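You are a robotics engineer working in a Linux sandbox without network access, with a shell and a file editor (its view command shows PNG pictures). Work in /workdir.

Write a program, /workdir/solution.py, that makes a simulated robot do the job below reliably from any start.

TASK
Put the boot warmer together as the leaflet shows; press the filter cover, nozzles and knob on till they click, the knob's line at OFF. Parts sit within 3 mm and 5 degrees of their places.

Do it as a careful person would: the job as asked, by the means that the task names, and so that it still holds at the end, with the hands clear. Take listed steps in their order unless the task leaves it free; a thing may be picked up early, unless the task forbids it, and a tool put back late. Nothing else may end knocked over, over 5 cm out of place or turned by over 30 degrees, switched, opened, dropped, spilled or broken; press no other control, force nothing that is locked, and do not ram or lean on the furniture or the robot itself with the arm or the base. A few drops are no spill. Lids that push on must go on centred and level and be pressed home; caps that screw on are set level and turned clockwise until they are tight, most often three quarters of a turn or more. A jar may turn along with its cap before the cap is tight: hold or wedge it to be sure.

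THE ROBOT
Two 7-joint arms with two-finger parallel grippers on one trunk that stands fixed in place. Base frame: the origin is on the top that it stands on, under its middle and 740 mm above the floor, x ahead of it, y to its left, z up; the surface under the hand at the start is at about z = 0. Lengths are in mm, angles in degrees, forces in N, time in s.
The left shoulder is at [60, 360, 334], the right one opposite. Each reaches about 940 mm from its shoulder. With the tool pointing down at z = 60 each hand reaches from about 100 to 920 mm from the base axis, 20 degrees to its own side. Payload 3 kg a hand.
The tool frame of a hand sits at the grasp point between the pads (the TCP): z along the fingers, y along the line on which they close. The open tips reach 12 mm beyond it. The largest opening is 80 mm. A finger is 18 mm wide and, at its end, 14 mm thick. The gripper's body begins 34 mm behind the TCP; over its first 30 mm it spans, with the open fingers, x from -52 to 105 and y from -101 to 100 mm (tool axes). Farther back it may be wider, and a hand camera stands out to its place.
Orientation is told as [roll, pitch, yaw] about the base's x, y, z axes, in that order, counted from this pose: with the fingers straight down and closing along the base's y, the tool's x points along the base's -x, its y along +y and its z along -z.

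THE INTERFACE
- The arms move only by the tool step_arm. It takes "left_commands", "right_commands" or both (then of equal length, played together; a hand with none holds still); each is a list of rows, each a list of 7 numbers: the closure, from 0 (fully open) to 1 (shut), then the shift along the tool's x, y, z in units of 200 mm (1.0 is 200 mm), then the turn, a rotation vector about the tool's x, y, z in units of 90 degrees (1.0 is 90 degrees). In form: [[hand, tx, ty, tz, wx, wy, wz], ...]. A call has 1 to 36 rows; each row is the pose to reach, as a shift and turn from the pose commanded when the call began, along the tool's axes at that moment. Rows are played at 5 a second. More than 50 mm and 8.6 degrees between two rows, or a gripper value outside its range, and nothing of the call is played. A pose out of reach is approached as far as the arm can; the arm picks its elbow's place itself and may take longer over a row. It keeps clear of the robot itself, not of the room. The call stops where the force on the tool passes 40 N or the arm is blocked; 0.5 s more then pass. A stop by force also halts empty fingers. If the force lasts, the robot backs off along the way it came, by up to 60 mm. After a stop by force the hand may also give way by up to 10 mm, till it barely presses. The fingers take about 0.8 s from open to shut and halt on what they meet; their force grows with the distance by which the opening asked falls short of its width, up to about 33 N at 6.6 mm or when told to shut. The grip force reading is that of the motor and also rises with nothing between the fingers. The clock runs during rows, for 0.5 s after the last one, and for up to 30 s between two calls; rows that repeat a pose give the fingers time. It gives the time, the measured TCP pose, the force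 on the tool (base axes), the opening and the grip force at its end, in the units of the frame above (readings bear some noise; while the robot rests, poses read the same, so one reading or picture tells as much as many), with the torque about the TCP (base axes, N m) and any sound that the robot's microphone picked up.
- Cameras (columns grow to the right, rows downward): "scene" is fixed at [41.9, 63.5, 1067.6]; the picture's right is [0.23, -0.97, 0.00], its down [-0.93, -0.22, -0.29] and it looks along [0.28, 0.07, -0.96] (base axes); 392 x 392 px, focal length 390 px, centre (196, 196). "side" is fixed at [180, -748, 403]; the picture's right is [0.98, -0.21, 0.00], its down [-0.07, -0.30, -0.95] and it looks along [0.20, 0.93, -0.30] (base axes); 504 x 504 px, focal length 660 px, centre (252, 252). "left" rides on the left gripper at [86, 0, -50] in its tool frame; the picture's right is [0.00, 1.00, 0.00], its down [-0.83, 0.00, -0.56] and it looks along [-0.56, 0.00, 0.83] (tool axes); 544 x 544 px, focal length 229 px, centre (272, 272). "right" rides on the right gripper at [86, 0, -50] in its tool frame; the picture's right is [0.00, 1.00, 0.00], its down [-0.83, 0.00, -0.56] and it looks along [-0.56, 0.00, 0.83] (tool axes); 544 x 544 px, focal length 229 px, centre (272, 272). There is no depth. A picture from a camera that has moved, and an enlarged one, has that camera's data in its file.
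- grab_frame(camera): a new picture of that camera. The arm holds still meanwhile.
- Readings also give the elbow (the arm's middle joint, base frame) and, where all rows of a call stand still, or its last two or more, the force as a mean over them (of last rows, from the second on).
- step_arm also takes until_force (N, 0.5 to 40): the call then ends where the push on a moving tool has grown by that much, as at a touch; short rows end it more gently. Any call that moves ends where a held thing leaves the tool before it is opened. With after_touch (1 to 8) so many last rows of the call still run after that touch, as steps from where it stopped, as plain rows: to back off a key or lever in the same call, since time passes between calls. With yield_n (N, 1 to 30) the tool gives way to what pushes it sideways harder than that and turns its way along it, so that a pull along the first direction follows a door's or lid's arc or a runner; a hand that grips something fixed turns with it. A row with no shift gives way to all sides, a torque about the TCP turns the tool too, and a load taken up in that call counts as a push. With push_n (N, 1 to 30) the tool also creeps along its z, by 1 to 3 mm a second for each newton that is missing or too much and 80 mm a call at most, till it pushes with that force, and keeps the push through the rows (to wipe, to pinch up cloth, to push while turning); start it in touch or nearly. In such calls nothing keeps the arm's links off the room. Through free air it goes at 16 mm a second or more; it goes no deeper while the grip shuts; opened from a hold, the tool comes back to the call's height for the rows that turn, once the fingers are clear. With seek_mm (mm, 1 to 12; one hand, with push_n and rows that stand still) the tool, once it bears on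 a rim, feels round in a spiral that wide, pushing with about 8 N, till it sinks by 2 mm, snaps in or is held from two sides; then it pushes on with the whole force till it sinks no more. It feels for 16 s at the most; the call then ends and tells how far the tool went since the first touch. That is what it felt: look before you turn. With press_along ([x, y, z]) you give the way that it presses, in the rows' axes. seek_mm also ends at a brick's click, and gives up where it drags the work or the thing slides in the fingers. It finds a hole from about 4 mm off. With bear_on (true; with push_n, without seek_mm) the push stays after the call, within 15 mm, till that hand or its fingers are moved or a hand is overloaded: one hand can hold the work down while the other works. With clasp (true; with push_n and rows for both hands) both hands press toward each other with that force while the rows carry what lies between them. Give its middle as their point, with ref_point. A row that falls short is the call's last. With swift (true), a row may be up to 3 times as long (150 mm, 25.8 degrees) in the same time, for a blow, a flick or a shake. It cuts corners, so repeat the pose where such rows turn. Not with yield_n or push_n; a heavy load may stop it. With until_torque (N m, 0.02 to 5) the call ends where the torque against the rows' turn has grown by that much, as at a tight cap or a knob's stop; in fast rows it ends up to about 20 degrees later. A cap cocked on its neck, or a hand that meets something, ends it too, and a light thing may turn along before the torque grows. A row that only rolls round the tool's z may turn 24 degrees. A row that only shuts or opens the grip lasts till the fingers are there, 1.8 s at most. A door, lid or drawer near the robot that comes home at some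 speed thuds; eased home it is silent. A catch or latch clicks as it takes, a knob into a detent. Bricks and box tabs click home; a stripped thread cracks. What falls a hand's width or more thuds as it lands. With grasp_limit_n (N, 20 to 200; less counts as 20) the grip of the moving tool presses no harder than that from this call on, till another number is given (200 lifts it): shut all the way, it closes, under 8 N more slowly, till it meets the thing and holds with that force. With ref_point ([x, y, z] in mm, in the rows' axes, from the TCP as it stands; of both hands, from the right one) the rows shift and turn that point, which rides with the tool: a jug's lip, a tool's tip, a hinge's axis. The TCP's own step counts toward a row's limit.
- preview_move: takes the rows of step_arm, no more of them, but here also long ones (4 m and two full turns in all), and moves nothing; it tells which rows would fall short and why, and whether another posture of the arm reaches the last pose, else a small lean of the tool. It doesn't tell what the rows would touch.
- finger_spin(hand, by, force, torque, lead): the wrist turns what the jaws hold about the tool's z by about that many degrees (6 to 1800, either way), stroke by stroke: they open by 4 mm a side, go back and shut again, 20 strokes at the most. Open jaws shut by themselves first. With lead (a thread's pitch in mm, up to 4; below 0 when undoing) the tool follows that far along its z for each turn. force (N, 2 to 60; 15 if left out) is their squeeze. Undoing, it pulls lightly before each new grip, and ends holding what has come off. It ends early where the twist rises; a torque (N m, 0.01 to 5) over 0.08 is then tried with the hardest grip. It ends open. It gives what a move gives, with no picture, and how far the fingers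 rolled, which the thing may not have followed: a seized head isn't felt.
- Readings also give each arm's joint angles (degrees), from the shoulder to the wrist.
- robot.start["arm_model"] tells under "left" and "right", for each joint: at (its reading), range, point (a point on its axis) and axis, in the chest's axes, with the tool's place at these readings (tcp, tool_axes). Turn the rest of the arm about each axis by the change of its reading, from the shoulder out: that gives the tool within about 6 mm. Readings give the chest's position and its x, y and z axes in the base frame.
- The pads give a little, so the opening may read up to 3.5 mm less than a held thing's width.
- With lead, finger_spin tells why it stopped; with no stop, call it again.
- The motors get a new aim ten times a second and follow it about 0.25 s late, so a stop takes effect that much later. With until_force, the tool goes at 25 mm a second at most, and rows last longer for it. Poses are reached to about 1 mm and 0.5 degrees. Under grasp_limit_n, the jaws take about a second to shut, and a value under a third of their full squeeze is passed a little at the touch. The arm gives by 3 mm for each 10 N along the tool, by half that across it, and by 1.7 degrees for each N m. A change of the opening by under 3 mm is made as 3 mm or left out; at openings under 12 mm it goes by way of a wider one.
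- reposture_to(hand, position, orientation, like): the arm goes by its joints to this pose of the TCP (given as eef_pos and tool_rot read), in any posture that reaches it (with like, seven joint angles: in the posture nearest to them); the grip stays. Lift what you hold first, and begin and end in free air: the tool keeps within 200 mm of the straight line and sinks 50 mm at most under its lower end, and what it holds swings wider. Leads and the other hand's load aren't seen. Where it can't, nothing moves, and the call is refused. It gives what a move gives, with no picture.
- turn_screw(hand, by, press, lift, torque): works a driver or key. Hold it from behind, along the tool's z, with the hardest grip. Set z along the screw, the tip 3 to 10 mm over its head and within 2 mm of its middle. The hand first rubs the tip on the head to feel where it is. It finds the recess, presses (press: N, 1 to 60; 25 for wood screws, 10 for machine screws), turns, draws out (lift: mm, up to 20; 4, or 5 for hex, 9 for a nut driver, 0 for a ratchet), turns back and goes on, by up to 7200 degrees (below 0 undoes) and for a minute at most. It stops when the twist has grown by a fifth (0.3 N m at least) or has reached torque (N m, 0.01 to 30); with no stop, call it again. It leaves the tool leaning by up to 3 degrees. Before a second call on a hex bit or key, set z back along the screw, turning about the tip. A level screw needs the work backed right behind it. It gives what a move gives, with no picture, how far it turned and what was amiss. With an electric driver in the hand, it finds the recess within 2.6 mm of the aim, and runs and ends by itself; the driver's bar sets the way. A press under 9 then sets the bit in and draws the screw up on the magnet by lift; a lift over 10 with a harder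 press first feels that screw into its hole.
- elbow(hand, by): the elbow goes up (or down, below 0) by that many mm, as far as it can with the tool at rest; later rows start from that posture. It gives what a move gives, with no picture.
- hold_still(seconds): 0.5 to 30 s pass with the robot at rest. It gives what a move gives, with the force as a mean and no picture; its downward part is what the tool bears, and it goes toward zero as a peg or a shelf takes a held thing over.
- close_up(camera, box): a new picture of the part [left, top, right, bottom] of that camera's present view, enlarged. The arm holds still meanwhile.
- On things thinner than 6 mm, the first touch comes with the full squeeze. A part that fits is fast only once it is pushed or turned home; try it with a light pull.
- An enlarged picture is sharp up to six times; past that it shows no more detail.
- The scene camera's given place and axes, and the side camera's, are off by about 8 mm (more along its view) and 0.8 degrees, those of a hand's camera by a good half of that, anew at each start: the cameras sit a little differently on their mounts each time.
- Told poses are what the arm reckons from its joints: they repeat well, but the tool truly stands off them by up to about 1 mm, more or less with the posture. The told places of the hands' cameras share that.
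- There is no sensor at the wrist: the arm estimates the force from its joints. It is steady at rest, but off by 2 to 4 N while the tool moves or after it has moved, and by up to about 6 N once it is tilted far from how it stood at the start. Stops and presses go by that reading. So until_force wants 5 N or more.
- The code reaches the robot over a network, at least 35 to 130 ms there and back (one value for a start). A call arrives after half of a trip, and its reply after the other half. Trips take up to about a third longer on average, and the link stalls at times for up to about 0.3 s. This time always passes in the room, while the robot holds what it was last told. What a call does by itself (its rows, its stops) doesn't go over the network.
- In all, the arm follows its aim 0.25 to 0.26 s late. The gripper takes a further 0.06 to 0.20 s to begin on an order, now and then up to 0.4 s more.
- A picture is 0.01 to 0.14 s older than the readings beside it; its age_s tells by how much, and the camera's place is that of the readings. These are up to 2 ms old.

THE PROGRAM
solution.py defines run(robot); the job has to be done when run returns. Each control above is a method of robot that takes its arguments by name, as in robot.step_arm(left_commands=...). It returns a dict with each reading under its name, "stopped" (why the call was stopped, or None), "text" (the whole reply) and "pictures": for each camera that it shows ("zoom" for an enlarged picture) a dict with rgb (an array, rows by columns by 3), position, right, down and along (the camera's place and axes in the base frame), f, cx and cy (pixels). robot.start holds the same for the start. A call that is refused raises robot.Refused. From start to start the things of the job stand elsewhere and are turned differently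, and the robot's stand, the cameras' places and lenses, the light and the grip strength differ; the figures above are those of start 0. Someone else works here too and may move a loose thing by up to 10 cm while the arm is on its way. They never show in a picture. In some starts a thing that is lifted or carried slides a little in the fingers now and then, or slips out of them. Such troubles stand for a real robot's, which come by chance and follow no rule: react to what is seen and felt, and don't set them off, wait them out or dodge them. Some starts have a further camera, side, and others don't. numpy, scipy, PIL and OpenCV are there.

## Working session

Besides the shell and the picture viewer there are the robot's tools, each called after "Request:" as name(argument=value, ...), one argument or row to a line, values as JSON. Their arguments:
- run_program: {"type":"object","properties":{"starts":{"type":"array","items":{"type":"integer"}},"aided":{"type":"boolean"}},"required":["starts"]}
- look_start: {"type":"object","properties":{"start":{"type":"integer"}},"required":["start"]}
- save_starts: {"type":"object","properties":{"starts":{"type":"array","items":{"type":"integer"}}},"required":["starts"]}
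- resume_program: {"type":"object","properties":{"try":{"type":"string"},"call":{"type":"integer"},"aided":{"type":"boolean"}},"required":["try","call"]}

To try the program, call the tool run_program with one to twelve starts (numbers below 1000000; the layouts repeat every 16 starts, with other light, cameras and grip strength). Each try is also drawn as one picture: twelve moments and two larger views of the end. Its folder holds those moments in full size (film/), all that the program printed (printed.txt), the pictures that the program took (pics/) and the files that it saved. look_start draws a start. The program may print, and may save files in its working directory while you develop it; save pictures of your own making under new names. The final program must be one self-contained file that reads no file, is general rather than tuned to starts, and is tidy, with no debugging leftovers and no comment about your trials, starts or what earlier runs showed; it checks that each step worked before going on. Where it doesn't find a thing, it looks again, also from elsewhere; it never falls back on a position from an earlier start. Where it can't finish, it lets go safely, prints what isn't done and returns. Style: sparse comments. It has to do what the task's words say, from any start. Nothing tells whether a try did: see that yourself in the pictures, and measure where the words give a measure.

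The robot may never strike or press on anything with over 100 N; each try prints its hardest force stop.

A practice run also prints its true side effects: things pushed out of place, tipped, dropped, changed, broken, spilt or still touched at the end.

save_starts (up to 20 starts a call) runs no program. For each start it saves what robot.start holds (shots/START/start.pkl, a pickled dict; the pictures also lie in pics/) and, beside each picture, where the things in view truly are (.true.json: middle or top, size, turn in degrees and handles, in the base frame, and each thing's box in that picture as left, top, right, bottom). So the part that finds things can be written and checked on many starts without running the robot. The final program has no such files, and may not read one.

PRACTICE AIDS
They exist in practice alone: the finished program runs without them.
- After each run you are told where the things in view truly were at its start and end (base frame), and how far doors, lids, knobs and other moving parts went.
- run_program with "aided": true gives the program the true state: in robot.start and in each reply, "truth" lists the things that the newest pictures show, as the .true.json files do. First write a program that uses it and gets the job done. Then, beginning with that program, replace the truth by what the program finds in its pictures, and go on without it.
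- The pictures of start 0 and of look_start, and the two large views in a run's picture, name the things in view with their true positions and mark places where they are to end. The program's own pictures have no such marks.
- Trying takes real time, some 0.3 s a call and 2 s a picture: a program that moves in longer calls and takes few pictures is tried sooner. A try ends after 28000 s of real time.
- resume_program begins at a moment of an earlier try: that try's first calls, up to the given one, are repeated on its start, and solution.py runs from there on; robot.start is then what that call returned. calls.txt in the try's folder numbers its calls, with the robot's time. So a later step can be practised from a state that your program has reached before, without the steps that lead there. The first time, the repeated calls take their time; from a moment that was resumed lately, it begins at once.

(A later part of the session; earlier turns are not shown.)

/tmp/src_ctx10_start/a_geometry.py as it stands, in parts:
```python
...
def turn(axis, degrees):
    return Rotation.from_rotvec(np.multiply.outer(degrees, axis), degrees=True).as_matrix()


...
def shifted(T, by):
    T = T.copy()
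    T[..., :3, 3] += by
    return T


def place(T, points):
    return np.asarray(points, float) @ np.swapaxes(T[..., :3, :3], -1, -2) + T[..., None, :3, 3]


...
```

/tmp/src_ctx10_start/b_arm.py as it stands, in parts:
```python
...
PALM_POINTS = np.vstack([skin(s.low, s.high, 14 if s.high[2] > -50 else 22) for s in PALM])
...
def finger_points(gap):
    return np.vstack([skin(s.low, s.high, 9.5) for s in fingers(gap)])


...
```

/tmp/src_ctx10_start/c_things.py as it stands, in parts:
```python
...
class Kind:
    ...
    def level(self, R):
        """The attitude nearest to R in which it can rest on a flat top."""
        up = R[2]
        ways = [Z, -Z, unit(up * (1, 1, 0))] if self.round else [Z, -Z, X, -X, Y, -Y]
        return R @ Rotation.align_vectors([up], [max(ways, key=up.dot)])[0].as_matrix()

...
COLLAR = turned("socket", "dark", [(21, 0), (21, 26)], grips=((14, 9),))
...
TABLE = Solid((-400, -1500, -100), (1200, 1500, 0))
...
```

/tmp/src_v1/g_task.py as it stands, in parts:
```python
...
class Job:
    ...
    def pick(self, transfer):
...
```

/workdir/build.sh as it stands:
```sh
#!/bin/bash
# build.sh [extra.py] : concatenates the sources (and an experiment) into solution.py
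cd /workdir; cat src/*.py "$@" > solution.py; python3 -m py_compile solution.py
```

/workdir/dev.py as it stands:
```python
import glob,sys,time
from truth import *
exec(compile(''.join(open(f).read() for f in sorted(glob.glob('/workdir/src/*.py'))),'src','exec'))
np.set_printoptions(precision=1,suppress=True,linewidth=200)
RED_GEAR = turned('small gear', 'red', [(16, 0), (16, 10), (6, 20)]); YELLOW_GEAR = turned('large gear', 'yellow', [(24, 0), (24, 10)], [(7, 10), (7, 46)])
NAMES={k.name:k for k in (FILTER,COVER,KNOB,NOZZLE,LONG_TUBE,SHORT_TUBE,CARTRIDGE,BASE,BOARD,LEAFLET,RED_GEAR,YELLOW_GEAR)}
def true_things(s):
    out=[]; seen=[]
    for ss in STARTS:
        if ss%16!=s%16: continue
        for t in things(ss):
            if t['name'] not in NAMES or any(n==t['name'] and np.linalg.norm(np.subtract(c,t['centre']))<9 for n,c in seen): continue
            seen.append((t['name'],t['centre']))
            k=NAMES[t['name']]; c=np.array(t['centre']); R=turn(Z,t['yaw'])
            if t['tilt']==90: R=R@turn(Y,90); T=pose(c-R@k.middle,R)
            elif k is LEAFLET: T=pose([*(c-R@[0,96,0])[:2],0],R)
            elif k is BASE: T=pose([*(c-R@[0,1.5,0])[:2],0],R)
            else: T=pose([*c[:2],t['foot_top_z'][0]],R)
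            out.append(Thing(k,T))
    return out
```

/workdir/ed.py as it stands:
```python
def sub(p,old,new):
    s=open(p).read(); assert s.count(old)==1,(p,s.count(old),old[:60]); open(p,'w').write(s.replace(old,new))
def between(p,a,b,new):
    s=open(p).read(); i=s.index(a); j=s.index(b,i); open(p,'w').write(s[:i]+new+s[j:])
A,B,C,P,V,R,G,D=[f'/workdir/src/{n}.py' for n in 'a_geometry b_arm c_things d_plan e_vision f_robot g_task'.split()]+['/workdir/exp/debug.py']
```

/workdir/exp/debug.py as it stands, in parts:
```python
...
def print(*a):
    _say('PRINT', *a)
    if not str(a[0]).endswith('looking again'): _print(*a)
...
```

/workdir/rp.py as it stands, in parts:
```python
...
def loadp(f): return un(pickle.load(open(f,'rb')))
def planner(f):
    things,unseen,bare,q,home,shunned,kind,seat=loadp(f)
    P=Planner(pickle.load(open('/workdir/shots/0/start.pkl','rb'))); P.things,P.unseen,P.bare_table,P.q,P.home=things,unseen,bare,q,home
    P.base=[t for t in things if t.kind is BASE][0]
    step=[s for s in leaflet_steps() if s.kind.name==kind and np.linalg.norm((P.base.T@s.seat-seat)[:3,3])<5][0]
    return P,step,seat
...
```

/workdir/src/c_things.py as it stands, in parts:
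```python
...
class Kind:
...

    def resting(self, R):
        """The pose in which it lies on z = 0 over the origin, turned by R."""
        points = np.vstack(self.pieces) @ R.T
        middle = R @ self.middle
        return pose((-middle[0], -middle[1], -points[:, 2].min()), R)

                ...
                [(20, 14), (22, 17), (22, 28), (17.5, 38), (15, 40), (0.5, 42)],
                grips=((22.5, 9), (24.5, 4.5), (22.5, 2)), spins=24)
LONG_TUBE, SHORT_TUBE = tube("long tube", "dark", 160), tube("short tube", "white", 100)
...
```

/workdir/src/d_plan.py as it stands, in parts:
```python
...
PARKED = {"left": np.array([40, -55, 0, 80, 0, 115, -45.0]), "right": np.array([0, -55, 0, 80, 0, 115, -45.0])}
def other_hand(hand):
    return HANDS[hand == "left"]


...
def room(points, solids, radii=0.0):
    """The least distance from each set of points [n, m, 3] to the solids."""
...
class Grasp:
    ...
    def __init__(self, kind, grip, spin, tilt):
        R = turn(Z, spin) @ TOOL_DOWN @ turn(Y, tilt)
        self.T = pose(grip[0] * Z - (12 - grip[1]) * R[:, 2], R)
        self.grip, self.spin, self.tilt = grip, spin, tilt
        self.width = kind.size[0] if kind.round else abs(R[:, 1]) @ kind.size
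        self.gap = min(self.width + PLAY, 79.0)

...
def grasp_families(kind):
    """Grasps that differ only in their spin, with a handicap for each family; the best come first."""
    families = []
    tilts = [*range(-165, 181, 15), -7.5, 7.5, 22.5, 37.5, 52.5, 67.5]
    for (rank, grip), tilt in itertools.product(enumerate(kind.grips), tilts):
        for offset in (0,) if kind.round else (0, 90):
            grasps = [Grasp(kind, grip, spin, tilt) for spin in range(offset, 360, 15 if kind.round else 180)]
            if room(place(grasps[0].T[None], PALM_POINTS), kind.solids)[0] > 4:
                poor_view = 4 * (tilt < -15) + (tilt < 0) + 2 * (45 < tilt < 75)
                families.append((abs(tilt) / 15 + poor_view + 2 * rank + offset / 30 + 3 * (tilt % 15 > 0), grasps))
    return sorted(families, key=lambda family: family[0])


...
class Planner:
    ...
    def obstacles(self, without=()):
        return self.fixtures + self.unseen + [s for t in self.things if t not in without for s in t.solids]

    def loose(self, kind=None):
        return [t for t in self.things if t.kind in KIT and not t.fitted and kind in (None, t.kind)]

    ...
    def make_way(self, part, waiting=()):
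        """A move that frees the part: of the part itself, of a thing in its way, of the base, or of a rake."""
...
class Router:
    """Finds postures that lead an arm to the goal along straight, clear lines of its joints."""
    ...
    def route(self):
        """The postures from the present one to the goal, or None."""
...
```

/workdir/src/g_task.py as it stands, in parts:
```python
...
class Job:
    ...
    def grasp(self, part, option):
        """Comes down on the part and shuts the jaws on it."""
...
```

```bash
cd /workdir && grep -nE "^(STOCK|TROUBLE|==|  INSPECT|#)" runs/042_start68/debug.txt | cut -c1-260 | tail -70
```

```text
7:STOCK #71 base(369,234,43) leaf(559,273,132) boar(378,480,8) nozz(324,1,21) nozz(407,6,21) nozz(297,-110,21) nozz(496,-108,21) filt(182,247,12) cart(529,552,21) cart(252,516,21) knob(150,66,10) long(351,583,80) long(165,440,80) cove(165,159,14) shor(239,440,
8:== #71 air filter air filter [182.3 246.7  12. ] FIT right tilt 0 z 28 cost 15 4 s
37:== #100 filter cover filter cover [165.4 159.2  14. ] FIT right tilt 0 z 21 cost 5 1 s
61:== #125 charcoal cartridge charcoal cartridge [529.4 552.3  21. ] FIT left tilt 15 z 44 cost 15 3 s
85:== #162 charcoal cartridge long tube [350.9 583.3  80. ] ASIDE [ 140. -120.    0.] tip 0 left tilt 0 z 144 cost 4 9 s
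102:== #184 charcoal cartridge charcoal cartridge [252.4 516.1  21. ] FIT left tilt 30 z 43 cost 17 2 s
128:== #212 timer knob timer knob [150.2  65.8  10. ] FIT right tilt 0 z 17 cost 9 4 s
143:TROUBLE #230 the timer knob has slipped out of the hand
144:#230 the timer knob has slipped out of the hand
146:  INSPECT #300 timer knob [232.3  -3.8  12.7] -> [232.1  -3.6  11.9] tilt 176 share 0.87 3 views 1.0
147:STOCK #300 base(369,234,43) leaf(559,273,132) boar(377,480,8) nozz(324,1,21) nozz(407,6,21) nozz(297,-110,21) nozz(495,-108,21) long(140,-121,80) long(165,440,80) shor(238,440,50) shor(242,378,50) knob~(232,-4,12)
148:== #300 timer knob timer knob [232.1  -3.6  11.9] ASIDE [ 400. -100.    0.] tip 105 right tilt 150 z 1 cost 30 4 s
168:  INSPECT #397 timer knob [ 400.7 -105.    18.9] -> [ 399.7 -104.2   15. ] tilt 90 share 0.95 3 views 1.0
169:STOCK #397 base(369,234,43) leaf(559,273,132) boar(378,480,8) nozz(324,1,21) nozz(407,6,21) nozz(297,-110,21) nozz(496,-108,21) long(140,-121,80) long(165,440,80) shor(239,440,50) shor(242,378,50) knob~(400,-104,15)
170:== #397 timer knob timer knob [ 399.7 -104.2   15. ] ASIDE [ 400. -120.    0.] tip 37 right tilt -60 z 20 cost 22 2 s
183:TROUBLE #410 the timer knob has slipped out of the hand
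184:#410 the timer knob has slipped out of the hand
188:  INSPECT #482 timer knob [ 399.  -104.9   18.8] -> [ 398.6 -104.4   15. ] tilt 90 share 0.97 3 views 0.99
189:STOCK #482 base(369,234,43) leaf(559,273,132) boar(378,480,8) nozz(324,1,21) nozz(407,6,21) nozz(297,-110,21) nozz(496,-108,21) long(140,-121,80) long(165,440,80) shor(239,440,50) shor(243,378,50) knob~(399,-104,15)
190:== #482 timer knob timer knob [ 398.6 -104.4   15. ] ASIDE [160.  80.   0.] tip 37 right tilt 90 z 10 cost 32 2 s
210:  INSPECT #582 timer knob [136.7 155.2  14.1] -> [137.9 155.5  12.2] tilt 171 share 0.83 3 views 0.99
211:STOCK #582 base(369,234,43) leaf(559,273,132) boar(378,480,8) nozz(324,1,21) nozz(407,6,21) nozz(297,-110,21) nozz(495,-108,21) long(140,-121,80) long(165,440,80) shor(238,440,50) shor(242,378,50) knob~(138,155,12)
212:== #582 timer knob timer knob [137.9 155.5  12.2] ASIDE [160. 160.   0.] tip 112 right tilt 150 z 6 cost 19 6 s
228:  INSPECT #683 timer knob [164.7 151.8  18. ] -> [164.  152.4  16.9] tilt 92 share 0.86 3 views 0.99
229:STOCK #683 base(369,234,43) leaf(559,273,132) boar(377,480,8) nozz(324,1,21) nozz(407,6,21) nozz(297,-110,21) nozz(496,-108,21) long(140,-121,80) long(165,440,80) shor(238,440,50) shor(242,378,50) knob~(164,152,17)
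230:== #683 timer knob timer knob [164.  152.4  16.9] ASIDE [160. 140.   0.] tip 37 right tilt 75 z 15 cost 21 4 s
237:TROUBLE #697 the right hand did not arrive: it fell short
239:  INSPECT #772 timer knob [164.8 151.9  18. ] -> [163.6 152.5  16.8] tilt 91 share 0.93 3 views 0.99
240:STOCK #772 base(369,234,43) leaf(559,273,132) boar(377,480,8) nozz(324,1,21) nozz(407,6,21) nozz(297,-110,21) nozz(495,-108,21) long(140,-122,80) long(165,440,80) shor(238,440,50) shor(242,378,50) knob~(164,153,17)
241:== #772 timer knob timer knob [163.6 152.5  16.8] ASIDE [160. 140.   0.] tip 37 left tilt 75 z 11 cost 38 4 s
257:  INSPECT #868 timer knob [174.  137.4  13.2] -> [173.1 137.8  12.4] tilt 7 share 0.79 3 views 0.98
259:STOCK #868 base(369,234,43) leaf(559,273,132) boar(377,480,8) nozz(324,1,21) nozz(407,6,21) nozz(297,-110,21) nozz(496,-108,21) long(140,-121,80) long(165,440,80) shor(238,440,50) shor(242,378,50) knob(173,138,12)
260:== #868 timer knob timer knob [173.1 137.8  12.4] FIT right tilt 0 z 17 cost 9 5 s
298:== #911 long tube long tube [ 140.  -121.1   80. ] FIT left tilt 0 z 144 cost 2 8 s
321:== #946 long tube long tube [165.5 439.8  80. ] FIT left tilt 60 z 142 cost 18 5 s
347:== #976 short tube short tube [242.4 377.7  50. ] FIT right tilt 30 z 84 cost 10 9 s
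371:== #1008 short tube short tube [238.5 440.2  50. ] FIT right tilt 30 z 84 cost 8 4 s
394:== #1036 nozzle nozzle [ 495.6 -108.2   21. ] FIT right tilt 0 z 26 cost 3 6 s
419:== #1060 nozzle nozzle [ 296.8 -109.6   21. ] FIT left tilt 0 z 26 cost 4 6 s
443:== #1090 nozzle nozzle [323.8   1.2  21. ] FIT right tilt -15 z 25 cost 7 7 s
467:== #1121 nozzle nozzle [406.8   6.4  21. ] FIT right tilt -15 z 25 cost 7 2 s
```

View /workdir/runs/042_start72/film.png

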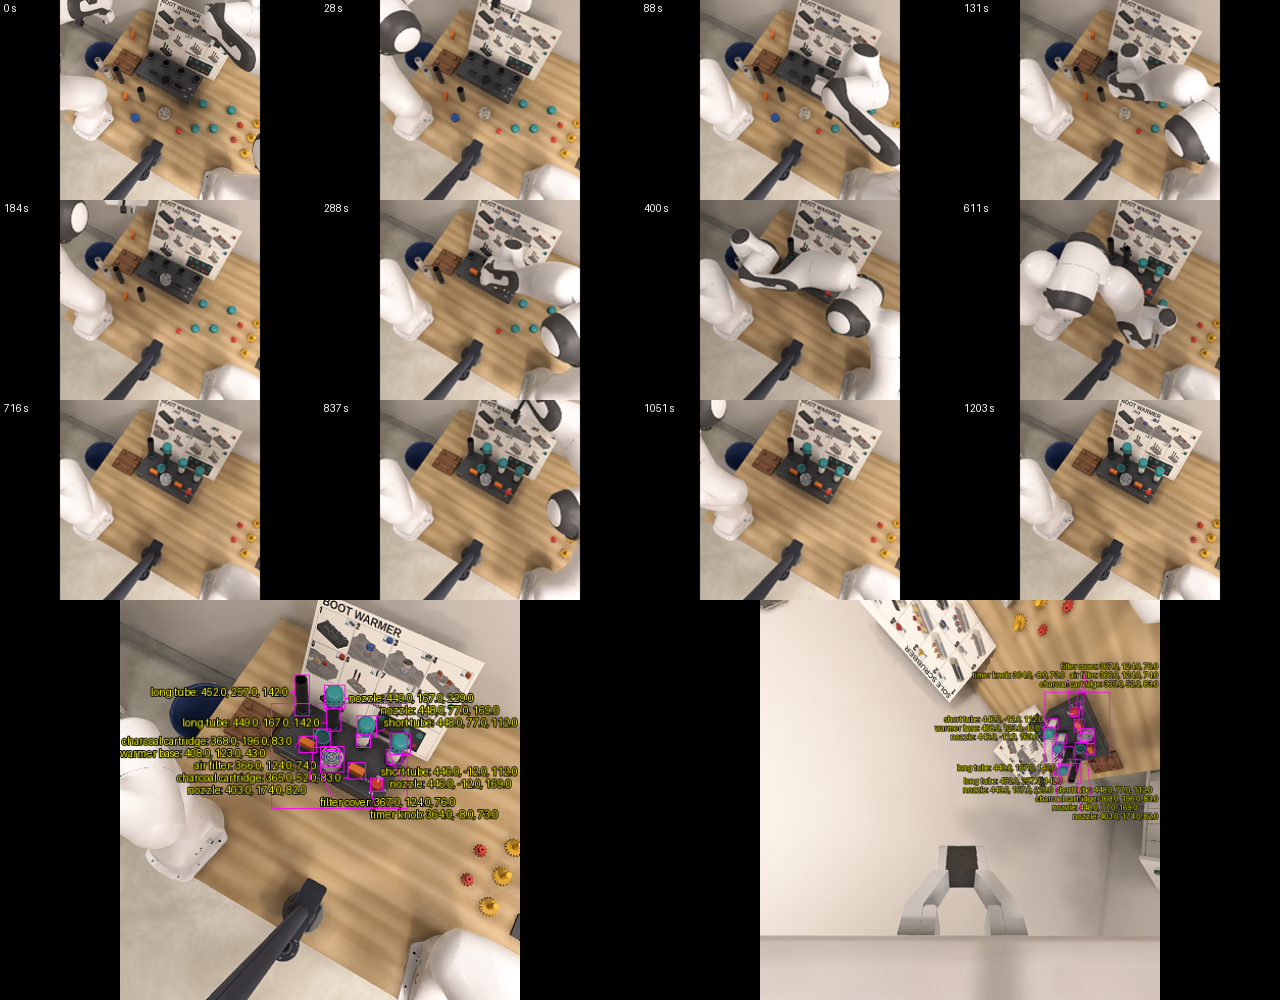

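```bash
cd /workdir && sed -n 335,350p runs/042_start72/debug.txt | cut -c1-220; sed -n 440,464p runs/042_start72/calls.txt | cut -c1-200; cat rp.py; cat t_turn.py; ls runs/042_start72/*.pkl | tail -20
```

```text
== #442 nozzle nozzle [ 362.5 -102.2   21. ] FIT right tilt 0 z 32 cost 8 3 s
  #445 t641.2 step r  [ 136.3 -359.6  863.1] F [ 1.8 -2.9 -1.1] gap 57.6 0.1   
  #450 t649.8 step r  [ 362.5 -102.4   86.9] F [-1.5 -0.8  0. ] gap 57.6 0.0   
    @451 settle_base warmer base -> [402.9 125.8   0. ] by [-3.   2.1  0. ] [0.  0.  2.3] [0.66, 90.0]
    @451 settle nozzle -> [ 363.2 -102.8    0. ] by [ 0.7 -0.6  0. ] [0. 0. 0.] [0.84, 93.0]
    @452 settle nozzle -> [ 363.2 -103.     0. ] by [ 0.7 -0.8  0. ] [0. 0. 0.] [0.93, 90.0]
  #453 t651.2 step r  [ 363.1 -103.    77.5] F [-1.2 -0.9  0.3] gap 57.6 0.1   
  #454 t653.9 step r {'until_force': 10} [ 363.5 -103.1   32.4] F [-0.4 -1.   0.4] gap 57.6 0.1   
  #455 t655.5 step r {'grasp_limit_n': 200} [ 363.5 -103.2   32.2] F [-0.4 -0.9  0.6] gap 42.6 44.1   
  #456 t657.1 step r  [ 363.4 -103.    86.5] F [ 0.3 -0.9 -2.2] gap 42.6 43.7   
    @457 settle_held nozzle -> [ 363.7 -102.8   54.3] by [ 0.3 -0.  -0. ] [-0.1  0.  -0. ] 0.97
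TROUBLE #461 the nozzle has slipped out of the hand
#461 the nozzle has slipped out of the hand
PRINT the nozzle has slipped out of the hand; looking again
  INSPECT #536 nozzle [404.5 174.6  88. ] -> [403.6 174.3  83.7] tilt 166 share 0.83 3 views 0.98
STOCK #536 base(407,124,43) leaf(585,112,132) boar(379,381,8) nozz~(404,174,84)
440 628.8 s step_arm
441 631.1 s step_arm
442 632.5 s step_arm
443 637.6 s reposture_to
444 639.3 s reposture_to
445 641.2 s step_arm
446 643.6 s reposture_to
447 645.1 s reposture_to
448 647.4 s reposture_to
449 648.6 s reposture_to
450 649.8 s step_arm
451 649.9 s grab_frame
452 650.3 s close_up
453 651.2 s step_arm
454 653.9 s step_arm
455 655.5 s step_arm
456 657.1 s step_arm
457 657.2 s close_up
458 659.6 s reposture_to
459 660.9 s reposture_to
460 662.7 s reposture_to
461 664.6 s reposture_to
462 666.4 s reposture_to
463 668.8 s reposture_to
464 672.8 s reposture_to
from dev import *
import pickle
def un(x):
    if isinstance(x,dict) and 'view' in x:
        cam=Camera(); cam.error=x['error']; cam.wood=x['wood']; T=x['told']
        return View(dict(rgb=cv2.imdecode(x['view'],1),position=T[:3,3],right=T[:3,0],down=T[:3,1],along=T[:3,2],f=x['f'],cx=x['centre'][0],cy=x['centre'][1]),cam,un(x['hand']),x['arms'])
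    if isinstance(x,dict) and 'solid' in x: return Solid(*x['solid'])
    if isinstance(x,dict) and 'thing' in x:
        t=Thing(NAMES.get(x['thing'],COLLAR),x['T']); t.fitted=x['fitted']; return t
    if isinstance(x,(list,tuple)): return [un(y) for y in x]
    return x
def loadp(f): return un(pickle.load(open(f,'rb')))
def planner(f):
    things,unseen,bare,q,home,shunned,kind,seat=loadp(f)
    P=Planner(pickle.load(open('/workdir/shots/0/start.pkl','rb'))); P.things,P.unseen,P.bare_table,P.q,P.home=things,unseen,bare,q,home
    P.base=[t for t in things if t.kind is BASE][0]
    step=[s for s in leaflet_steps() if s.kind.name==kind and np.linalg.norm((P.base.T@s.seat-seat)[:3,3])<5][0]
    return P,step,seat
def overlay(view,things,name):
    im=np.ascontiguousarray(np.clip(255*(view.rgb/255)**0.75,0,255).astype(np.uint8))
    for th in things:
        pts=outline(view,th.kind.pieces,th.T,70)[0]
        if th.kind is BASE: pts=np.vstack([pts,base_rims()[1]])
        for u in view.project(place(th.T,pts)):
            if abs(u).max()<3000: cv2.circle(im,tuple(((u-.5)*16).astype(int).tolist()),12,(255,255,0),-1,cv2.LINE_AA,4)
    cv2.imwrite(name,im[...,::-1])
def topview(P,name,extra=()):
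    im=np.full((900,800,3),255,np.uint8); c=P.base.T[1,3]
    px=lambda p: np.stack([400-(p[...,1]-c)*0.9,800-p[...,0]*0.9],-1)
    for s,col in [(s,(200,200,200)) for s in P.fixtures if s is not TABLE]+[(s,(0,0,255)) for s in P.unseen]+[(s,(0,120,0)) for t in P.things for s in t.solids]+[(s,(255,0,0)) for s in extra]:
        pts=np.vstack([ring(s.half[0],z,24) for z in (-s.half[2],s.half[2])])@s.R.T+s.centre if s.round else place(s.T,corners(s.low,s.high))
        cv2.polylines(im,[cv2.convexHull(np.int32(px(pts)))],True,col,1); cv2.putText(im,str(int(pts[:,2].max())),tuple(np.int32(px(s.centre)).tolist()),0,.35,col)
    for p in px(P.bare_table): cv2.circle(im,tuple(np.int32(p).tolist()),1,(150,200,255),-1)
    cv2.imwrite(name,im)
from t_plan import *
def lean(T): return np.degrees(np.arccos(np.clip(-T[2,2],-1,1)))*(1 if T[2,0]>0 else -1)
def short(k): return k.name.split()[-1][:4]
CASES=[(CARTRIDGE,X,90),(CARTRIDGE,X,90),(CARTRIDGE,Y,90),(CARTRIDGE,Y,180),(KNOB,X,90),(KNOB,X,180),(COVER,X,90),(COVER,X,180),(NOZZLE,X,90),(FILTER,X,90)]
for s in map(int,sys.argv[1:]):
  rng=np.random.default_rng(s)
  for kind,axis,ang in CASES:
    P,base=setup(s); part=P.loose(kind)[0]
    while True:
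        p=P.bare_table[rng.integers(len(P.bare_table))]
        part.T=shifted(kind.resting(turn(Z,rng.uniform(0,360))@turn(axis,ang)),p)
        if np.linalg.norm(p-base.T[:3,3])<380 and p[0]<500 and room(place(part.T[None],kind.shell),[x for x in P.obstacles((part,)) if x is not TABLE])[0]>2: break
    line=f'{s} {short(kind)} {ang}{"xy"[axis.argmax()]} {(part.middle-base.T[:3,3]*Y)[:2].round()}: '; t0=time.time()
    for n in range(10):
        if not part.tumbled: line+='UP'; break
        P.stuck=[]; t=P.make_way(part)
        if not t: line+='NONE'; break
        h=t.pick.hand; P.q[other_hand(h)]=PARKED[other_hand(h)]
        a=Router(P,h,t.pick.q_above,t.pick.grasp.gap).route(); P.q[h]=t.pick.q_above
        if t.part.kind is COLLAR:
            base.T=dragged(base.T,t.part.T[:3,3],t.goal[:3,3]-t.part.T[:3,3]); line+='SLIDE | '; continue
        b=Router(P,h,t.put.q_above,t.pick.grasp.width,t.part,np.linalg.inv(t.pick.grasp.T)).route(); P.q[h]=t.put.q_above
        end=t.goal@t.spin; bad='' if a and b else ' NOROUTE'
        if t.stroke: t.stroke[0].T=shifted(t.stroke[0].T,t.stroke[1]); line+='RAKE'+bad+' | '; continue
        if t.part is not part: t.part.T=end; line+=f'move {short(t.part.kind)}{bad} | '; continue
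        line+=f"{h[0]} {t.pick.grasp.grip} w{t.pick.grasp.width:.0f} leans {lean(part.T@t.pick.grasp.T):.0f},{lean(end@t.pick.grasp.T):.0f} end {np.degrees(np.arccos(end[2,2].clip(-1,1))):.0f} c{t.cost:.0f}{bad} | "
        R=kind.level(end[:3,:3]); part.T=shifted(kind.resting(R),place(end,kind.middle)[0]*(1,1,0))
    print(line,'%.0f s'%(time.time()-t0),flush=True)
runs/042_start72/v398_settle_base_base.pkl
runs/042_start72/v398_settle_nozz.pkl
runs/042_start72/v399_settle_nozz.pkl
runs/042_start72/v404_settle_held_nozz.pkl
runs/042_start72/v407_settle_held_nozz.pkl
runs/042_start72/v409_settle_base_base.pkl
runs/042_start72/v412_settle_held_nozz.pkl
runs/042_start72/v412_settle_tube.pkl
runs/042_start72/v422_settle_base_base.pkl
runs/042_start72/v422_settle_nozz.pkl
runs/042_start72/v423_settle_nozz.pkl
runs/042_start72/v428_settle_held_nozz.pkl
runs/042_start72/v431_settle_held_nozz.pkl
runs/042_start72/v433_settle_base_base.pkl
runs/042_start72/v436_settle_held_nozz.pkl
runs/042_start72/v436_settle_tube.pkl
runs/042_start72/v451_settle_base_base.pkl
runs/042_start72/v451_settle_nozz.pkl
runs/042_start72/v452_settle_nozz.pkl
runs/042_start72/v457_settle_held_nozz.pkl
```

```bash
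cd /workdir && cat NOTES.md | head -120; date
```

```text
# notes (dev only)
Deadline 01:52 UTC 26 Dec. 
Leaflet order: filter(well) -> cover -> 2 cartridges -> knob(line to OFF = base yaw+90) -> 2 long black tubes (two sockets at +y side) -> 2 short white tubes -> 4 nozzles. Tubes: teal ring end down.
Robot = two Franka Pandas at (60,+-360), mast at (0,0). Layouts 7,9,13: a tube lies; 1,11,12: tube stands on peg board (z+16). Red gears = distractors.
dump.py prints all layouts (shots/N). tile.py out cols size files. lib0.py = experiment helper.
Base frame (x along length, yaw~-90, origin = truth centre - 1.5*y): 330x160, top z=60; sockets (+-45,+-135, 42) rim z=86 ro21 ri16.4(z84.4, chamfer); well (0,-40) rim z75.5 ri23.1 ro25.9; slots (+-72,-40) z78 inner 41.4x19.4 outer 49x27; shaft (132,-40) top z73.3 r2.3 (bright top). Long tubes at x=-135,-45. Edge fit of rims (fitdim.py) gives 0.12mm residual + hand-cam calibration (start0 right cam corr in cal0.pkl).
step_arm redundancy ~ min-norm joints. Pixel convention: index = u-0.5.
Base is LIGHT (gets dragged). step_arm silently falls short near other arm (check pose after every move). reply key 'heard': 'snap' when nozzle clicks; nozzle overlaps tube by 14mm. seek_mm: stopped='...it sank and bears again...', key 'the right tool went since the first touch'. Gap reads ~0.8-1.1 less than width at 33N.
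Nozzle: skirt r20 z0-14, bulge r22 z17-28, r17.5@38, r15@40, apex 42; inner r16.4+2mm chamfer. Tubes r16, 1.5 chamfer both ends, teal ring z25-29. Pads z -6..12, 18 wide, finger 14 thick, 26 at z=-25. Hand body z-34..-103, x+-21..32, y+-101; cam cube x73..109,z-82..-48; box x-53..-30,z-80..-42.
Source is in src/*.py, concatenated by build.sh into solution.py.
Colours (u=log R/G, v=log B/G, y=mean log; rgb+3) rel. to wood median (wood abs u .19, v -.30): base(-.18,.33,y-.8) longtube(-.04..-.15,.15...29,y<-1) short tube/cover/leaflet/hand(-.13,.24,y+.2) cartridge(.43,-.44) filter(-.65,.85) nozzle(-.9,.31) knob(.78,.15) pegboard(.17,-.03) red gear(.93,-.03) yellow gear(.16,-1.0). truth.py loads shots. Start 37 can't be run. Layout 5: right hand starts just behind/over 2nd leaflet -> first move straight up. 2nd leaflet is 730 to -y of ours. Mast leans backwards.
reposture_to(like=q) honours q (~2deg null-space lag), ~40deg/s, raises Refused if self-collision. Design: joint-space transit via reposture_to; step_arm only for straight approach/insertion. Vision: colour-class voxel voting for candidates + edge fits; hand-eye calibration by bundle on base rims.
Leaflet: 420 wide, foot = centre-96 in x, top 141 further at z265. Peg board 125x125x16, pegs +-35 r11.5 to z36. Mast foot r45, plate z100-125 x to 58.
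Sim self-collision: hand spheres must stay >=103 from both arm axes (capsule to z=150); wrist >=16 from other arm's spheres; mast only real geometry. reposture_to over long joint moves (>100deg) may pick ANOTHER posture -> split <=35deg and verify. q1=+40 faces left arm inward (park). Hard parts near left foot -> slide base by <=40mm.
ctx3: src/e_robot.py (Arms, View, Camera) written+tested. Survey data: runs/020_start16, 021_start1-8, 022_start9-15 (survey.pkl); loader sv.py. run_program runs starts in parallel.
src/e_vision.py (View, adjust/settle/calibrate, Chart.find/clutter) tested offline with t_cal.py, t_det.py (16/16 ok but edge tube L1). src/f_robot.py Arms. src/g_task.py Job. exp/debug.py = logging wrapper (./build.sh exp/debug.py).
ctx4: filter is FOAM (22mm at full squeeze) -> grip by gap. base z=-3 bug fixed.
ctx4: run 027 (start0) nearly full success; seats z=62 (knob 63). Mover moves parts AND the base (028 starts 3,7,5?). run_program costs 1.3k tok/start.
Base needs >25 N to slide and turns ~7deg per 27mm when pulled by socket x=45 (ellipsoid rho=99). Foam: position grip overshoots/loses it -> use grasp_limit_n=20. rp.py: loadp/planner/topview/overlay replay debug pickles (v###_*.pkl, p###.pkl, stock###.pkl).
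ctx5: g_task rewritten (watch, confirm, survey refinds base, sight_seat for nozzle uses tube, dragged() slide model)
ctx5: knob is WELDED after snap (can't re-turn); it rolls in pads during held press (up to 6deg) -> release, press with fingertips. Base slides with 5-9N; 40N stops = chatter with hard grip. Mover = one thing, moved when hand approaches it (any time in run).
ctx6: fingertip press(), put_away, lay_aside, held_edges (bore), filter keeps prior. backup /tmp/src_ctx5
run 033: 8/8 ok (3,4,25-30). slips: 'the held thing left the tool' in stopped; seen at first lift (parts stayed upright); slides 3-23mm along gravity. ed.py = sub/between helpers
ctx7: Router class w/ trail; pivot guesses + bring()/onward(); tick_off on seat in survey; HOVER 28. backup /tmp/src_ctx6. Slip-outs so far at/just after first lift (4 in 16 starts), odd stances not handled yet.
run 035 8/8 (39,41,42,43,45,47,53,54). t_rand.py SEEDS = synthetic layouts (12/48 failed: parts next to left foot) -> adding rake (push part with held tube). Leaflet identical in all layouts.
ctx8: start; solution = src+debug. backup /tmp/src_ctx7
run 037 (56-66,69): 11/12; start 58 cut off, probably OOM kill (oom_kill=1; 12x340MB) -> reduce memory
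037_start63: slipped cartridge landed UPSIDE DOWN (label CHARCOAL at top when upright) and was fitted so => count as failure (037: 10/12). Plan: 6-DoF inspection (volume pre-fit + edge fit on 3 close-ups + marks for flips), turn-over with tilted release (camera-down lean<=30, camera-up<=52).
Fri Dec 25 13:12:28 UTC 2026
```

```bash
cd /workdir && export OMP_NUM_THREADS=1 && cat > t_deck.py <<'EOF'
from rp import *
import sys,time
P,step,seat=planner(sys.argv[1])
part=P.loose(step.kind)[0]
print(part.T, np.linalg.inv(P.base.T)@part.T)
solids=P.obstacles((part,))
for handicap,grasps in grasp_families(part.kind):
    T=part.T@np.array([g.T for g in grasps])
    lean=np.degrees(np.arccos(np.clip(-T[:,2,2],-1,1)))
    ok=lean<75
    if not ok.any(): continue
    out=[]
    for gap in (grasps[0].gap,grasps[0].width+6):
        palm=room(place(T,PALM_POINTS),solids)-4
        fing=room(place(T,finger_points(gap)),solids)-1.5
        sp=np.where(ok,np.minimum(palm,fing),-99); i=sp.argmax()
        out.append((round(gap),grasps[i].spin,round(lean[i]),round(T[i,2,1],2),round(palm[i],1),round(fing[i],1)))
    print(grasps[0].grip,grasps[0].tilt,out)
EOF
python3 t_deck.py runs/042_start72/p536.pkl; ls runs/042_start72/ | grep -i -E "inspect|ins"; python3 - <<'EOF'
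import sys; sys.path.insert(0,'/workdir')
from rp import *
part,g,views,things=loadp('/workdir/runs/042_start72/ins536.pkl')
cv2.imwrite('/tmp/a.png',np.hstack([v.rgb[...,::-1] for v in views]))
EOF
```

```text
[[ -0.7   0.7   0.1 400.7]
 [  0.7   0.7   0.2 170. ]
 [  0.    0.2  -1.  104. ]
 [  0.    0.    0.    1. ]] [[ -0.7  -0.7  -0.2 -46. ]
 [ -0.7   0.7   0.1  -7.7]
 [  0.    0.2  -1.  104. ]
 [  0.    0.    0.    1. ]]
(22.5, 9) 105 [(58, 135, 67, np.float64(-0.21), np.float64(-16.8), np.float64(-4.7)), (50, 135, 67, np.float64(-0.21), np.float64(-16.8), np.float64(-3.5))]
(22.5, 9) 120 [(58, 330, 65, np.float64(0.24), np.float64(-15.7), np.float64(-15.1)), (50, 330, 65, np.float64(0.24), np.float64(-15.7), np.float64(-15.0))]
(22.5, 9) 135 [(58, 345, 48, np.float64(0.25), np.float64(-12.5), np.float64(-14.4)), (50, 345, 48, np.float64(0.25), np.float64(-12.5), np.float64(-14.0))]
(24.5, 4.5) 105 [(58, 135, 67, np.float64(-0.21), np.float64(-18.6), np.float64(-0.4)), (50, 135, 67, np.float64(-0.21), np.float64(-18.6), np.float64(0.7))]
(22.5, 9) 150 [(58, 300, 42, np.float64(0.17), np.float64(-9.2), np.float64(-6.5)), (50, 300, 42, np.float64(0.17), np.float64(-9.2), np.float64(-7.5))]
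(24.5, 4.5) 120 [(58, 45, 48, np.float64(0.14), np.float64(-12.9), np.float64(-12.7)), (50, 45, 48, np.float64(0.14), np.float64(-12.9), np.float64(-11.1))]
(22.5, 9) 165 [(58, 315, 26, np.float64(0.21), np.float64(-8.4), np.float64(-8.3)), (50, 315, 26, np.float64(0.21), np.float64(-8.4), np.float64(-8.1))]
(24.5, 4.5) 135 [(58, 345, 48, np.float64(0.25), np.float64(-10.6), np.float64(-14.3)), (50, 345, 48, np.float64(0.25), np.float64(-10.6), np.float64(-13.6))]
(22.5, 2) 105 [(58, 135, 67, np.float64(-0.21), np.float64(-19.0), np.float64(1.5)), (50, 135, 67, np.float64(-0.21), np.float64(-19.0), np.float64(2.4))]
(22.5, 9) -105 [(58, 210, 66, np.float64(-0.19), np.float64(-16.1), np.float64(-11.0)), (50, 210, 66, np.float64(-0.19), np.float64(-16.1), np.float64(-10.1))]
(22.5, 9) 180 [(58, 150, 14, np.float64(-0.24), np.float64(-12.5), np.float64(-13.0)), (50, 150, 14, np.float64(-0.24), np.float64(-12.5), np.float64(-12.0))]
(24.5, 4.5) 150 [(58, 300, 42, np.float64(0.17), np.float64(-11.6), np.float64(-8.2)), (50, 300, 42, np.float64(0.17), np.float64(-11.6), np.float64(-7.7))]
(22.5, 2) 120 [(58, 45, 48, np.float64(0.14), np.float64(-13.3), np.float64(-12.6)), (50, 345, 62, np.float64(0.25), np.float64(-12.6), np.float64(-12.2))]
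(22.5, 9) -120 [(58, 165, 62, np.float64(-0.25), np.float64(-11.9), np.float64(-14.4)), (50, 165, 62, np.float64(-0.25), np.float64(-11.9), np.float64(-14.8))]
(24.5, 4.5) 165 [(58, 300, 28, np.float64(0.17), np.float64(-7.4), np.float64(-3.3)), (50, 300, 28, np.float64(0.17), np.float64(-7.4), np.float64(-4.0))]
(22.5, 2) 135 [(58, 285, 58, np.float64(0.11), np.float64(-13.0), np.float64(-10.1)), (50, 345, 48, np.float64(0.25), np.float64(-8.5), np.float64(-12.0))]
(22.5, 9) -135 [(58, 165, 48, np.float64(-0.25), np.float64(-12.5), np.float64(-14.4)), (50, 165, 48, np.float64(-0.25), np.float64(-12.5), np.float64(-14.0))]
(24.5, 4.5) -105 [(58, 225, 63, np.float64(-0.14), np.float64(-16.4), np.float64(-13.0)), (50, 225, 63, np.float64(-0.14), np.float64(-16.4), np.float64(-11.8))]
(24.5, 4.5) 180 [(58, 150, 14, np.float64(-0.24), np.float64(-13.5), np.float64(-10.5)), (50, 150, 14, np.float64(-0.24), np.float64(-13.5), np.float64(-9.6))]
(22.5, 2) 150 [(58, 300, 42, np.float64(0.17), np.float64(-10.1), np.float64(-7.1)), (50, 300, 42, np.float64(0.17), np.float64(-10.1), np.float64(-6.6))]
(22.5, 9) -150 [(58, 150, 37, np.float64(-0.24), np.float64(-10.1), np.float64(-15.2)), (50, 150, 37, np.float64(-0.24), np.float64(-10.1), np.float64(-14.3))]
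(24.5, 4.5) -120 [(58, 165, 62, np.float64(-0.25), np.float64(-11.6), np.float64(-14.3)), (50, 165, 62, np.float64(-0.25), np.float64(-11.6), np.float64(-13.3))]
(22.5, 2) 165 [(58, 300, 28, np.float64(0.17), np.float64(-5.8), np.float64(-3.0)), (50, 300, 28, np.float64(0.17), np.float64(-5.8), np.float64(-3.3))]
(22.5, 9) -165 [(58, 255, 1, np.float64(-0.02), np.float64(-14.3), np.float64(-13.7)), (50, 165, 21, np.float64(-0.25), np.float64(-12.1), np.float64(-13.8))]
(24.5, 4.5) -135 [(58, 165, 48, np.float64(-0.25), np.float64(-10.6), np.float64(-14.3)), (50, 165, 48, np.float64(-0.25), np.float64(-10.6), np.float64(-13.6))]
(22.5, 2) -105 [(58, 225, 63, np.float64(-0.14), np.float64(-15.7), np.float64(-12.4)), (50, 225, 63, np.float64(-0.14), np.float64(-15.7), np.float64(-9.5))]
(22.5, 2) 180 [(58, 150, 14, np.float64(-0.24), np.float64(-13.1), np.float64(-11.4)), (50, 150, 14, np.float64(-0.24), np.float64(-13.1), np.float64(-8.5))]
(24.5, 4.5) -150 [(58, 165, 34, np.float64(-0.25), np.float64(-10.1), np.float64(-13.9)), (50, 165, 34, np.float64(-0.25), np.float64(-10.1), np.float64(-12.9))]
(22.5, 2) -120 [(58, 165, 62, np.float64(-0.25), np.float64(-12.1), np.float64(-14.2)), (50, 165, 62, np.float64(-0.25), np.float64(-12.1), np.float64(-12.2))]
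(24.5, 4.5) -165 [(58, 165, 21, np.float64(-0.25), np.float64(-11.4), np.float64(-13.5)), (50, 165, 21, np.float64(-0.25), np.float64(-11.4), np.float64(-12.5))]
(22.5, 2) -135 [(58, 165, 48, np.float64(-0.25), np.float64(-8.5), np.float64(-13.3)), (50, 165, 48, np.float64(-0.25), np.float64(-8.5), np.float64(-12.0))]
(22.5, 2) -150 [(58, 165, 34, np.float64(-0.25), np.float64(-8.8), np.float64(-13.2)), (50, 165, 34, np.float64(-0.25), np.float64(-8.8), np.float64(-12.2))]
(22.5, 2) -165 [(58, 150, 24, np.float64(-0.24), np.float64(-11.3), np.float64(-11.8)), (50, 165, 21, np.float64(-0.25), np.float64(-10.2), np.float64(-8.4))]
ins536.pkl
v536_inspect.jpg
```

View /tmp/a.png

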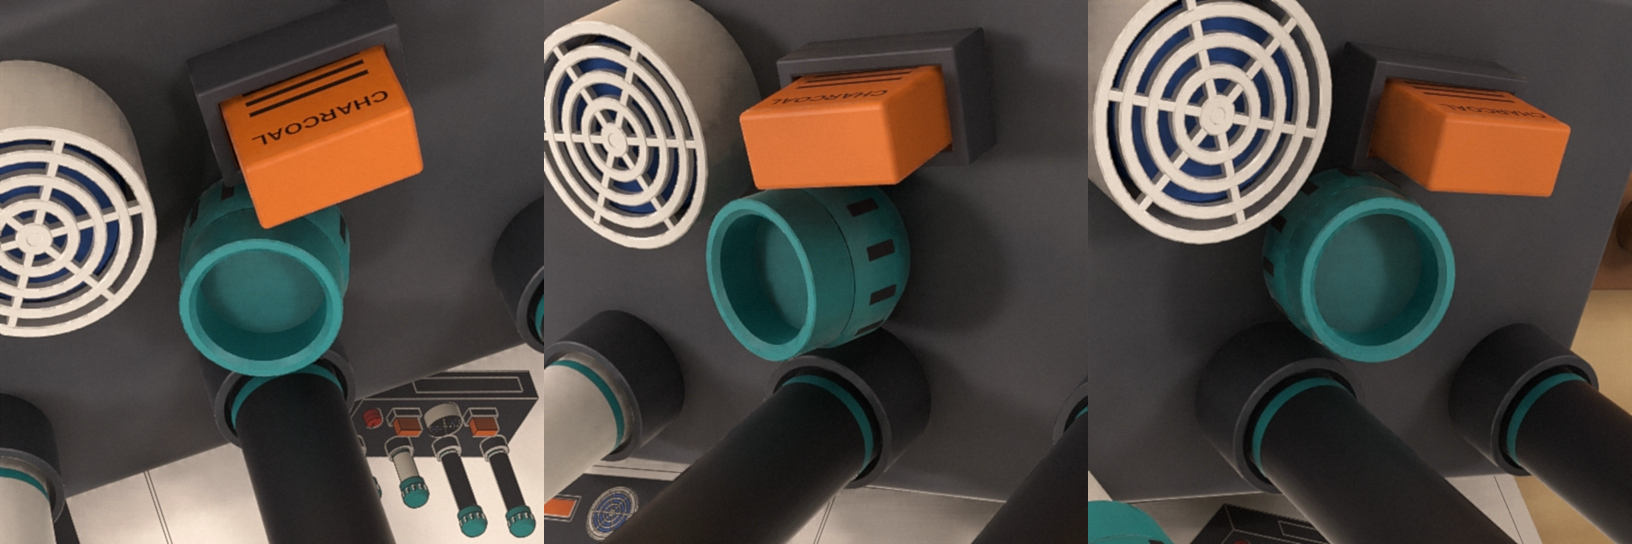

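```bash
cd /workdir && export OMP_NUM_THREADS=1 && cat t_plan.py && cat > /tmp/e2.py <<'EOF'
from ed import *
sub(C, "grips=((22.5, 9), (24.5, 4.5), (22.5, 2)), spins=24)", "grips=((22.5, 9), (24.5, 4.5), (22.5, 2), (7, 5), (4, 2)), spins=24)")
sub(C, '''    def resting(self, R):''', '''    def width_at(self, z):
        return max(np.ptp(piece[:, 0]) for piece in self.pieces if piece[:, 2].min() <= z <= piece[:, 2].max())

    def resting(self, R):''')
sub(P, "self.width = kind.size[0] if kind.round else", "self.width = kind.width_at(grip[0]) if kind.round else")
sub(P, '''        for offset in (0,) if kind.round else (0, 90):
''', '''        if kind.width_at(grip[0]) < kind.size[0] and abs(tilt) < 135:
            continue    # a narrow foot can only be held from below
        for offset in (0,) if kind.round else (0, 90):
''')
EOF
PYTHONPATH=/workdir python3 /tmp/e2.py && ./build.sh exp/debug.py && cat > t_deck2.py <<'EOF'
from rp import *
import sys,time
def lean(T): return np.degrees(np.arccos(np.clip(-T[2,2],-1,1)))*(1 if T[2,0]>0 else -1)
def attempt(P,part):
    line=''
    for n in range(6):
        if part.upright and part.T[2,3]<20: return line+'UP'
        P.stuck=[]; t=P.make_way(part)
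        if not t: return line+'NONE'
        h=t.pick.hand; P.q[other_hand(h)]=PARKED[other_hand(h)]
        a=Router(P,h,t.pick.q_above,t.pick.grasp.gap).route(); P.q[h]=t.pick.q_above
        if t.part.kind is COLLAR: return line+'SLIDE'
        b=Router(P,h,t.put.q_above,t.pick.grasp.width,t.part,np.linalg.inv(t.pick.grasp.T)).route(); P.q[h]=t.put.q_above
        end=t.goal@t.spin; bad='' if a and b else ' NOROUTE'
        line+=f"{h[0]} {t.pick.grasp.grip} w{t.pick.grasp.width:.0f} leans {lean(part.T@t.pick.grasp.T):.0f},{lean(end@t.pick.grasp.T):.0f} end {np.degrees(np.arccos(end[2,2].clip(-1,1))):.0f} c{t.cost:.0f}{bad} | "
        R=part.kind.level(end[:3,:3]); part.T=shifted(part.kind.resting(R),place(end,part.kind.middle)[0]*(1,1,0))
    return line
f=sys.argv[1]
P,step,seat=planner(f); part=P.loose(step.kind)[0]
print(attempt(P,part))
rng=np.random.default_rng(1)
for n in range(int(sys.argv[2])):
    P,step,seat=planner(f); part=P.loose(step.kind)[0]; kind=part.kind
    ang=(0,90,90,170)[n%4]
    while True:
        p=np.r_[rng.uniform(-155,155),rng.uniform(-72,72),60.3]
        part.T=P.base.T@shifted(kind.resting(turn(Z,yaw:=rng.uniform(0,360))@turn(X,ang)),p)
        if room(place(part.T[None],np.vstack(kind.pieces)),[x for x in P.obstacles((part,)) if x is not TABLE])[0]>0: break
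    t0=time.time(); print(ang,p[:2].round(),round(yaw)%180,attempt(P,part),'%.0f s'%(time.time()-t0),flush=True)
EOF
python3 t_deck2.py runs/042_start72/p536.pkl 24
```

```text
from dev import *
def setup(s):
    P=Planner(load(s)); P.things=true_things(s); P.q=dict(PARKED); P.unseen=[]
    base=[t for t in P.things if t.kind is BASE][0]; by=base.T[1,3]; P.base=base; P.home=base.T
    if not [t for t in P.things if t.kind is LEAFLET and abs(t.T[1,3]-by)<200]: P.things.append(Thing(LEAFLET,pose((522,by,0),turn(Z,-90))))
    if not [t for t in P.things if t.kind is BOARD]: P.things.append(Thing(BOARD,pose((378,by+265,0))))
    edge=[t for t in P.things if t.kind is BOARD][0].T[1,3]+130
    g=np.array([(x,y,0.) for x in range(100,640,20) for y in np.arange(by-400,edge-45,20)]); P.bare_table=g
    return P,base
if __name__=='__main__':
  for s in map(int,sys.argv[1:]):
    P,base=setup(s); line=f'== {s}: '; t0=time.time()
    for st in leaflet_steps():
      for n in range(8):
        goal=base.T@st.seat
        r=P.next_transfer(st,goal)
        if not r:
            part=P.loose(st.kind)[0]; line+=f"{st.kind.name} FAIL{part.middle} | "; part.T=goal; part.fitted=True; break
        pick,put,part=r.pick,r.put,r.part; h=pick.hand; P.q[other_hand(h)]=PARKED[other_hand(h)]
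        a=Router(P,h,pick.q_above,pick.grasp.gap).route(); P.q[h]=pick.q_above
        if part.kind is COLLAR:
            d=r.goal[:3,3]-part.T[:3,3]; b0=base.T; base.T=dragged(base.T,part.T[:3,3],d)
            for t in P.things:
                if t.fitted: t.T=base.T@np.linalg.inv(b0)@t.T
            line+=f'SLIDE {d[:2]} {np.round(gap_between(base.T,P.home))} {h[0]} c{r.cost:.0f} {bool(a)} | '; continue
        b=Router(P,h,put.q_above,pick.grasp.width,part,np.linalg.inv(pick.grasp.T)).route(); P.q[h]=put.q_above
        fin=r.goal is goal
        line+=f"{part.kind.name.split()[-1][:4]}{'' if fin else ' ASIDE'+str(part.T[:2,3].round())+str(r.goal[:2,3].round())} {h[0]}{pick.grasp.tilt}{'F' if abs(pick.q[4])>110 else ''} c{r.cost:.0f}{'' if a and b else ' NOROUTE'+str((bool(a),bool(b)))} | "
        part.T=r.goal
        if fin: part.fitted=True; break
    print(line,round(time.time()-t0),flush=True)
l (4, 2) w40 leans -42,49 end 101 c28 | r (22.5, 9) w44 leans -23,37 end 30 c16 | UP
0 [ 4. 65.] 52 NONE 29 s
90 [-68.  -2.] 173 NONE 5 s
90 [86. 16.] 150 NONE 5 s
170 [-88.  20.] 110 NONE 23 s
0 [-153.  -34.] 152 r (22.5, 9) w44 leans 15,15 end 0 c9 | UP 10 s
90 [-132.  -35.] 95 l (22.5, 9) w44 leans 60,-30 end 0 c17 | UP 5 s
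90 [-121.  -43.] 102 l (7, 5) w40 leans 45,45 end 90 c57 | r (22.5, 9) w44 leans -15,45 end 30 c23 | UP 31 s
170 [80. 14.] 150 NONE 28 s
0 [59.  0.] 28 NONE 30 s
90 [ 2. 41.] 106 NONE 6 s
90 [83.  4.] 54 NONE 6 s
170 [-93.  70.] 93 NONE 23 s
0 [-2. 68.] 103 NONE 28 s
90 [85.  4.] 40 NONE 5 s
90 [-144.  -45.] 63 NONE 5 s
170 [-107.    1.] 52 l (7, 5) w40 leans -38,45 end 90 c33 | l (22.5, 9) w44 leans -15,54 end 21 c12 | UP 19 s
0 [-141.  -47.] 69 r (22.5, 9) w44 leans -0,-0 end 0 c6 | UP 6 s
90 [-114.  -16.] 122 l (7, 5) w40 leans 45,45 end 90 c46 | l (22.5, 9) w44 leans -15,54 end 21 c11 | UP 38 s
90 [-120.   -5.] 33 NONE 5 s
170 [-148.  -63.] 167 r (22.5, 9) w44 leans 35,-25 end 110 c15 | r (22.5, 9) w44 leans -15,45 end 30 c23 | UP 12 s
0 [-138.  -16.] 22 r (22.5, 9) w44 leans 30,30 end 0 c15 | UP 13 s
90 [-135.  -64.] 76 NONE 5 s
90 [-141.  -62.] 29 NONE 5 s
170 [-89.  40.] 100 NONE 21 s
```

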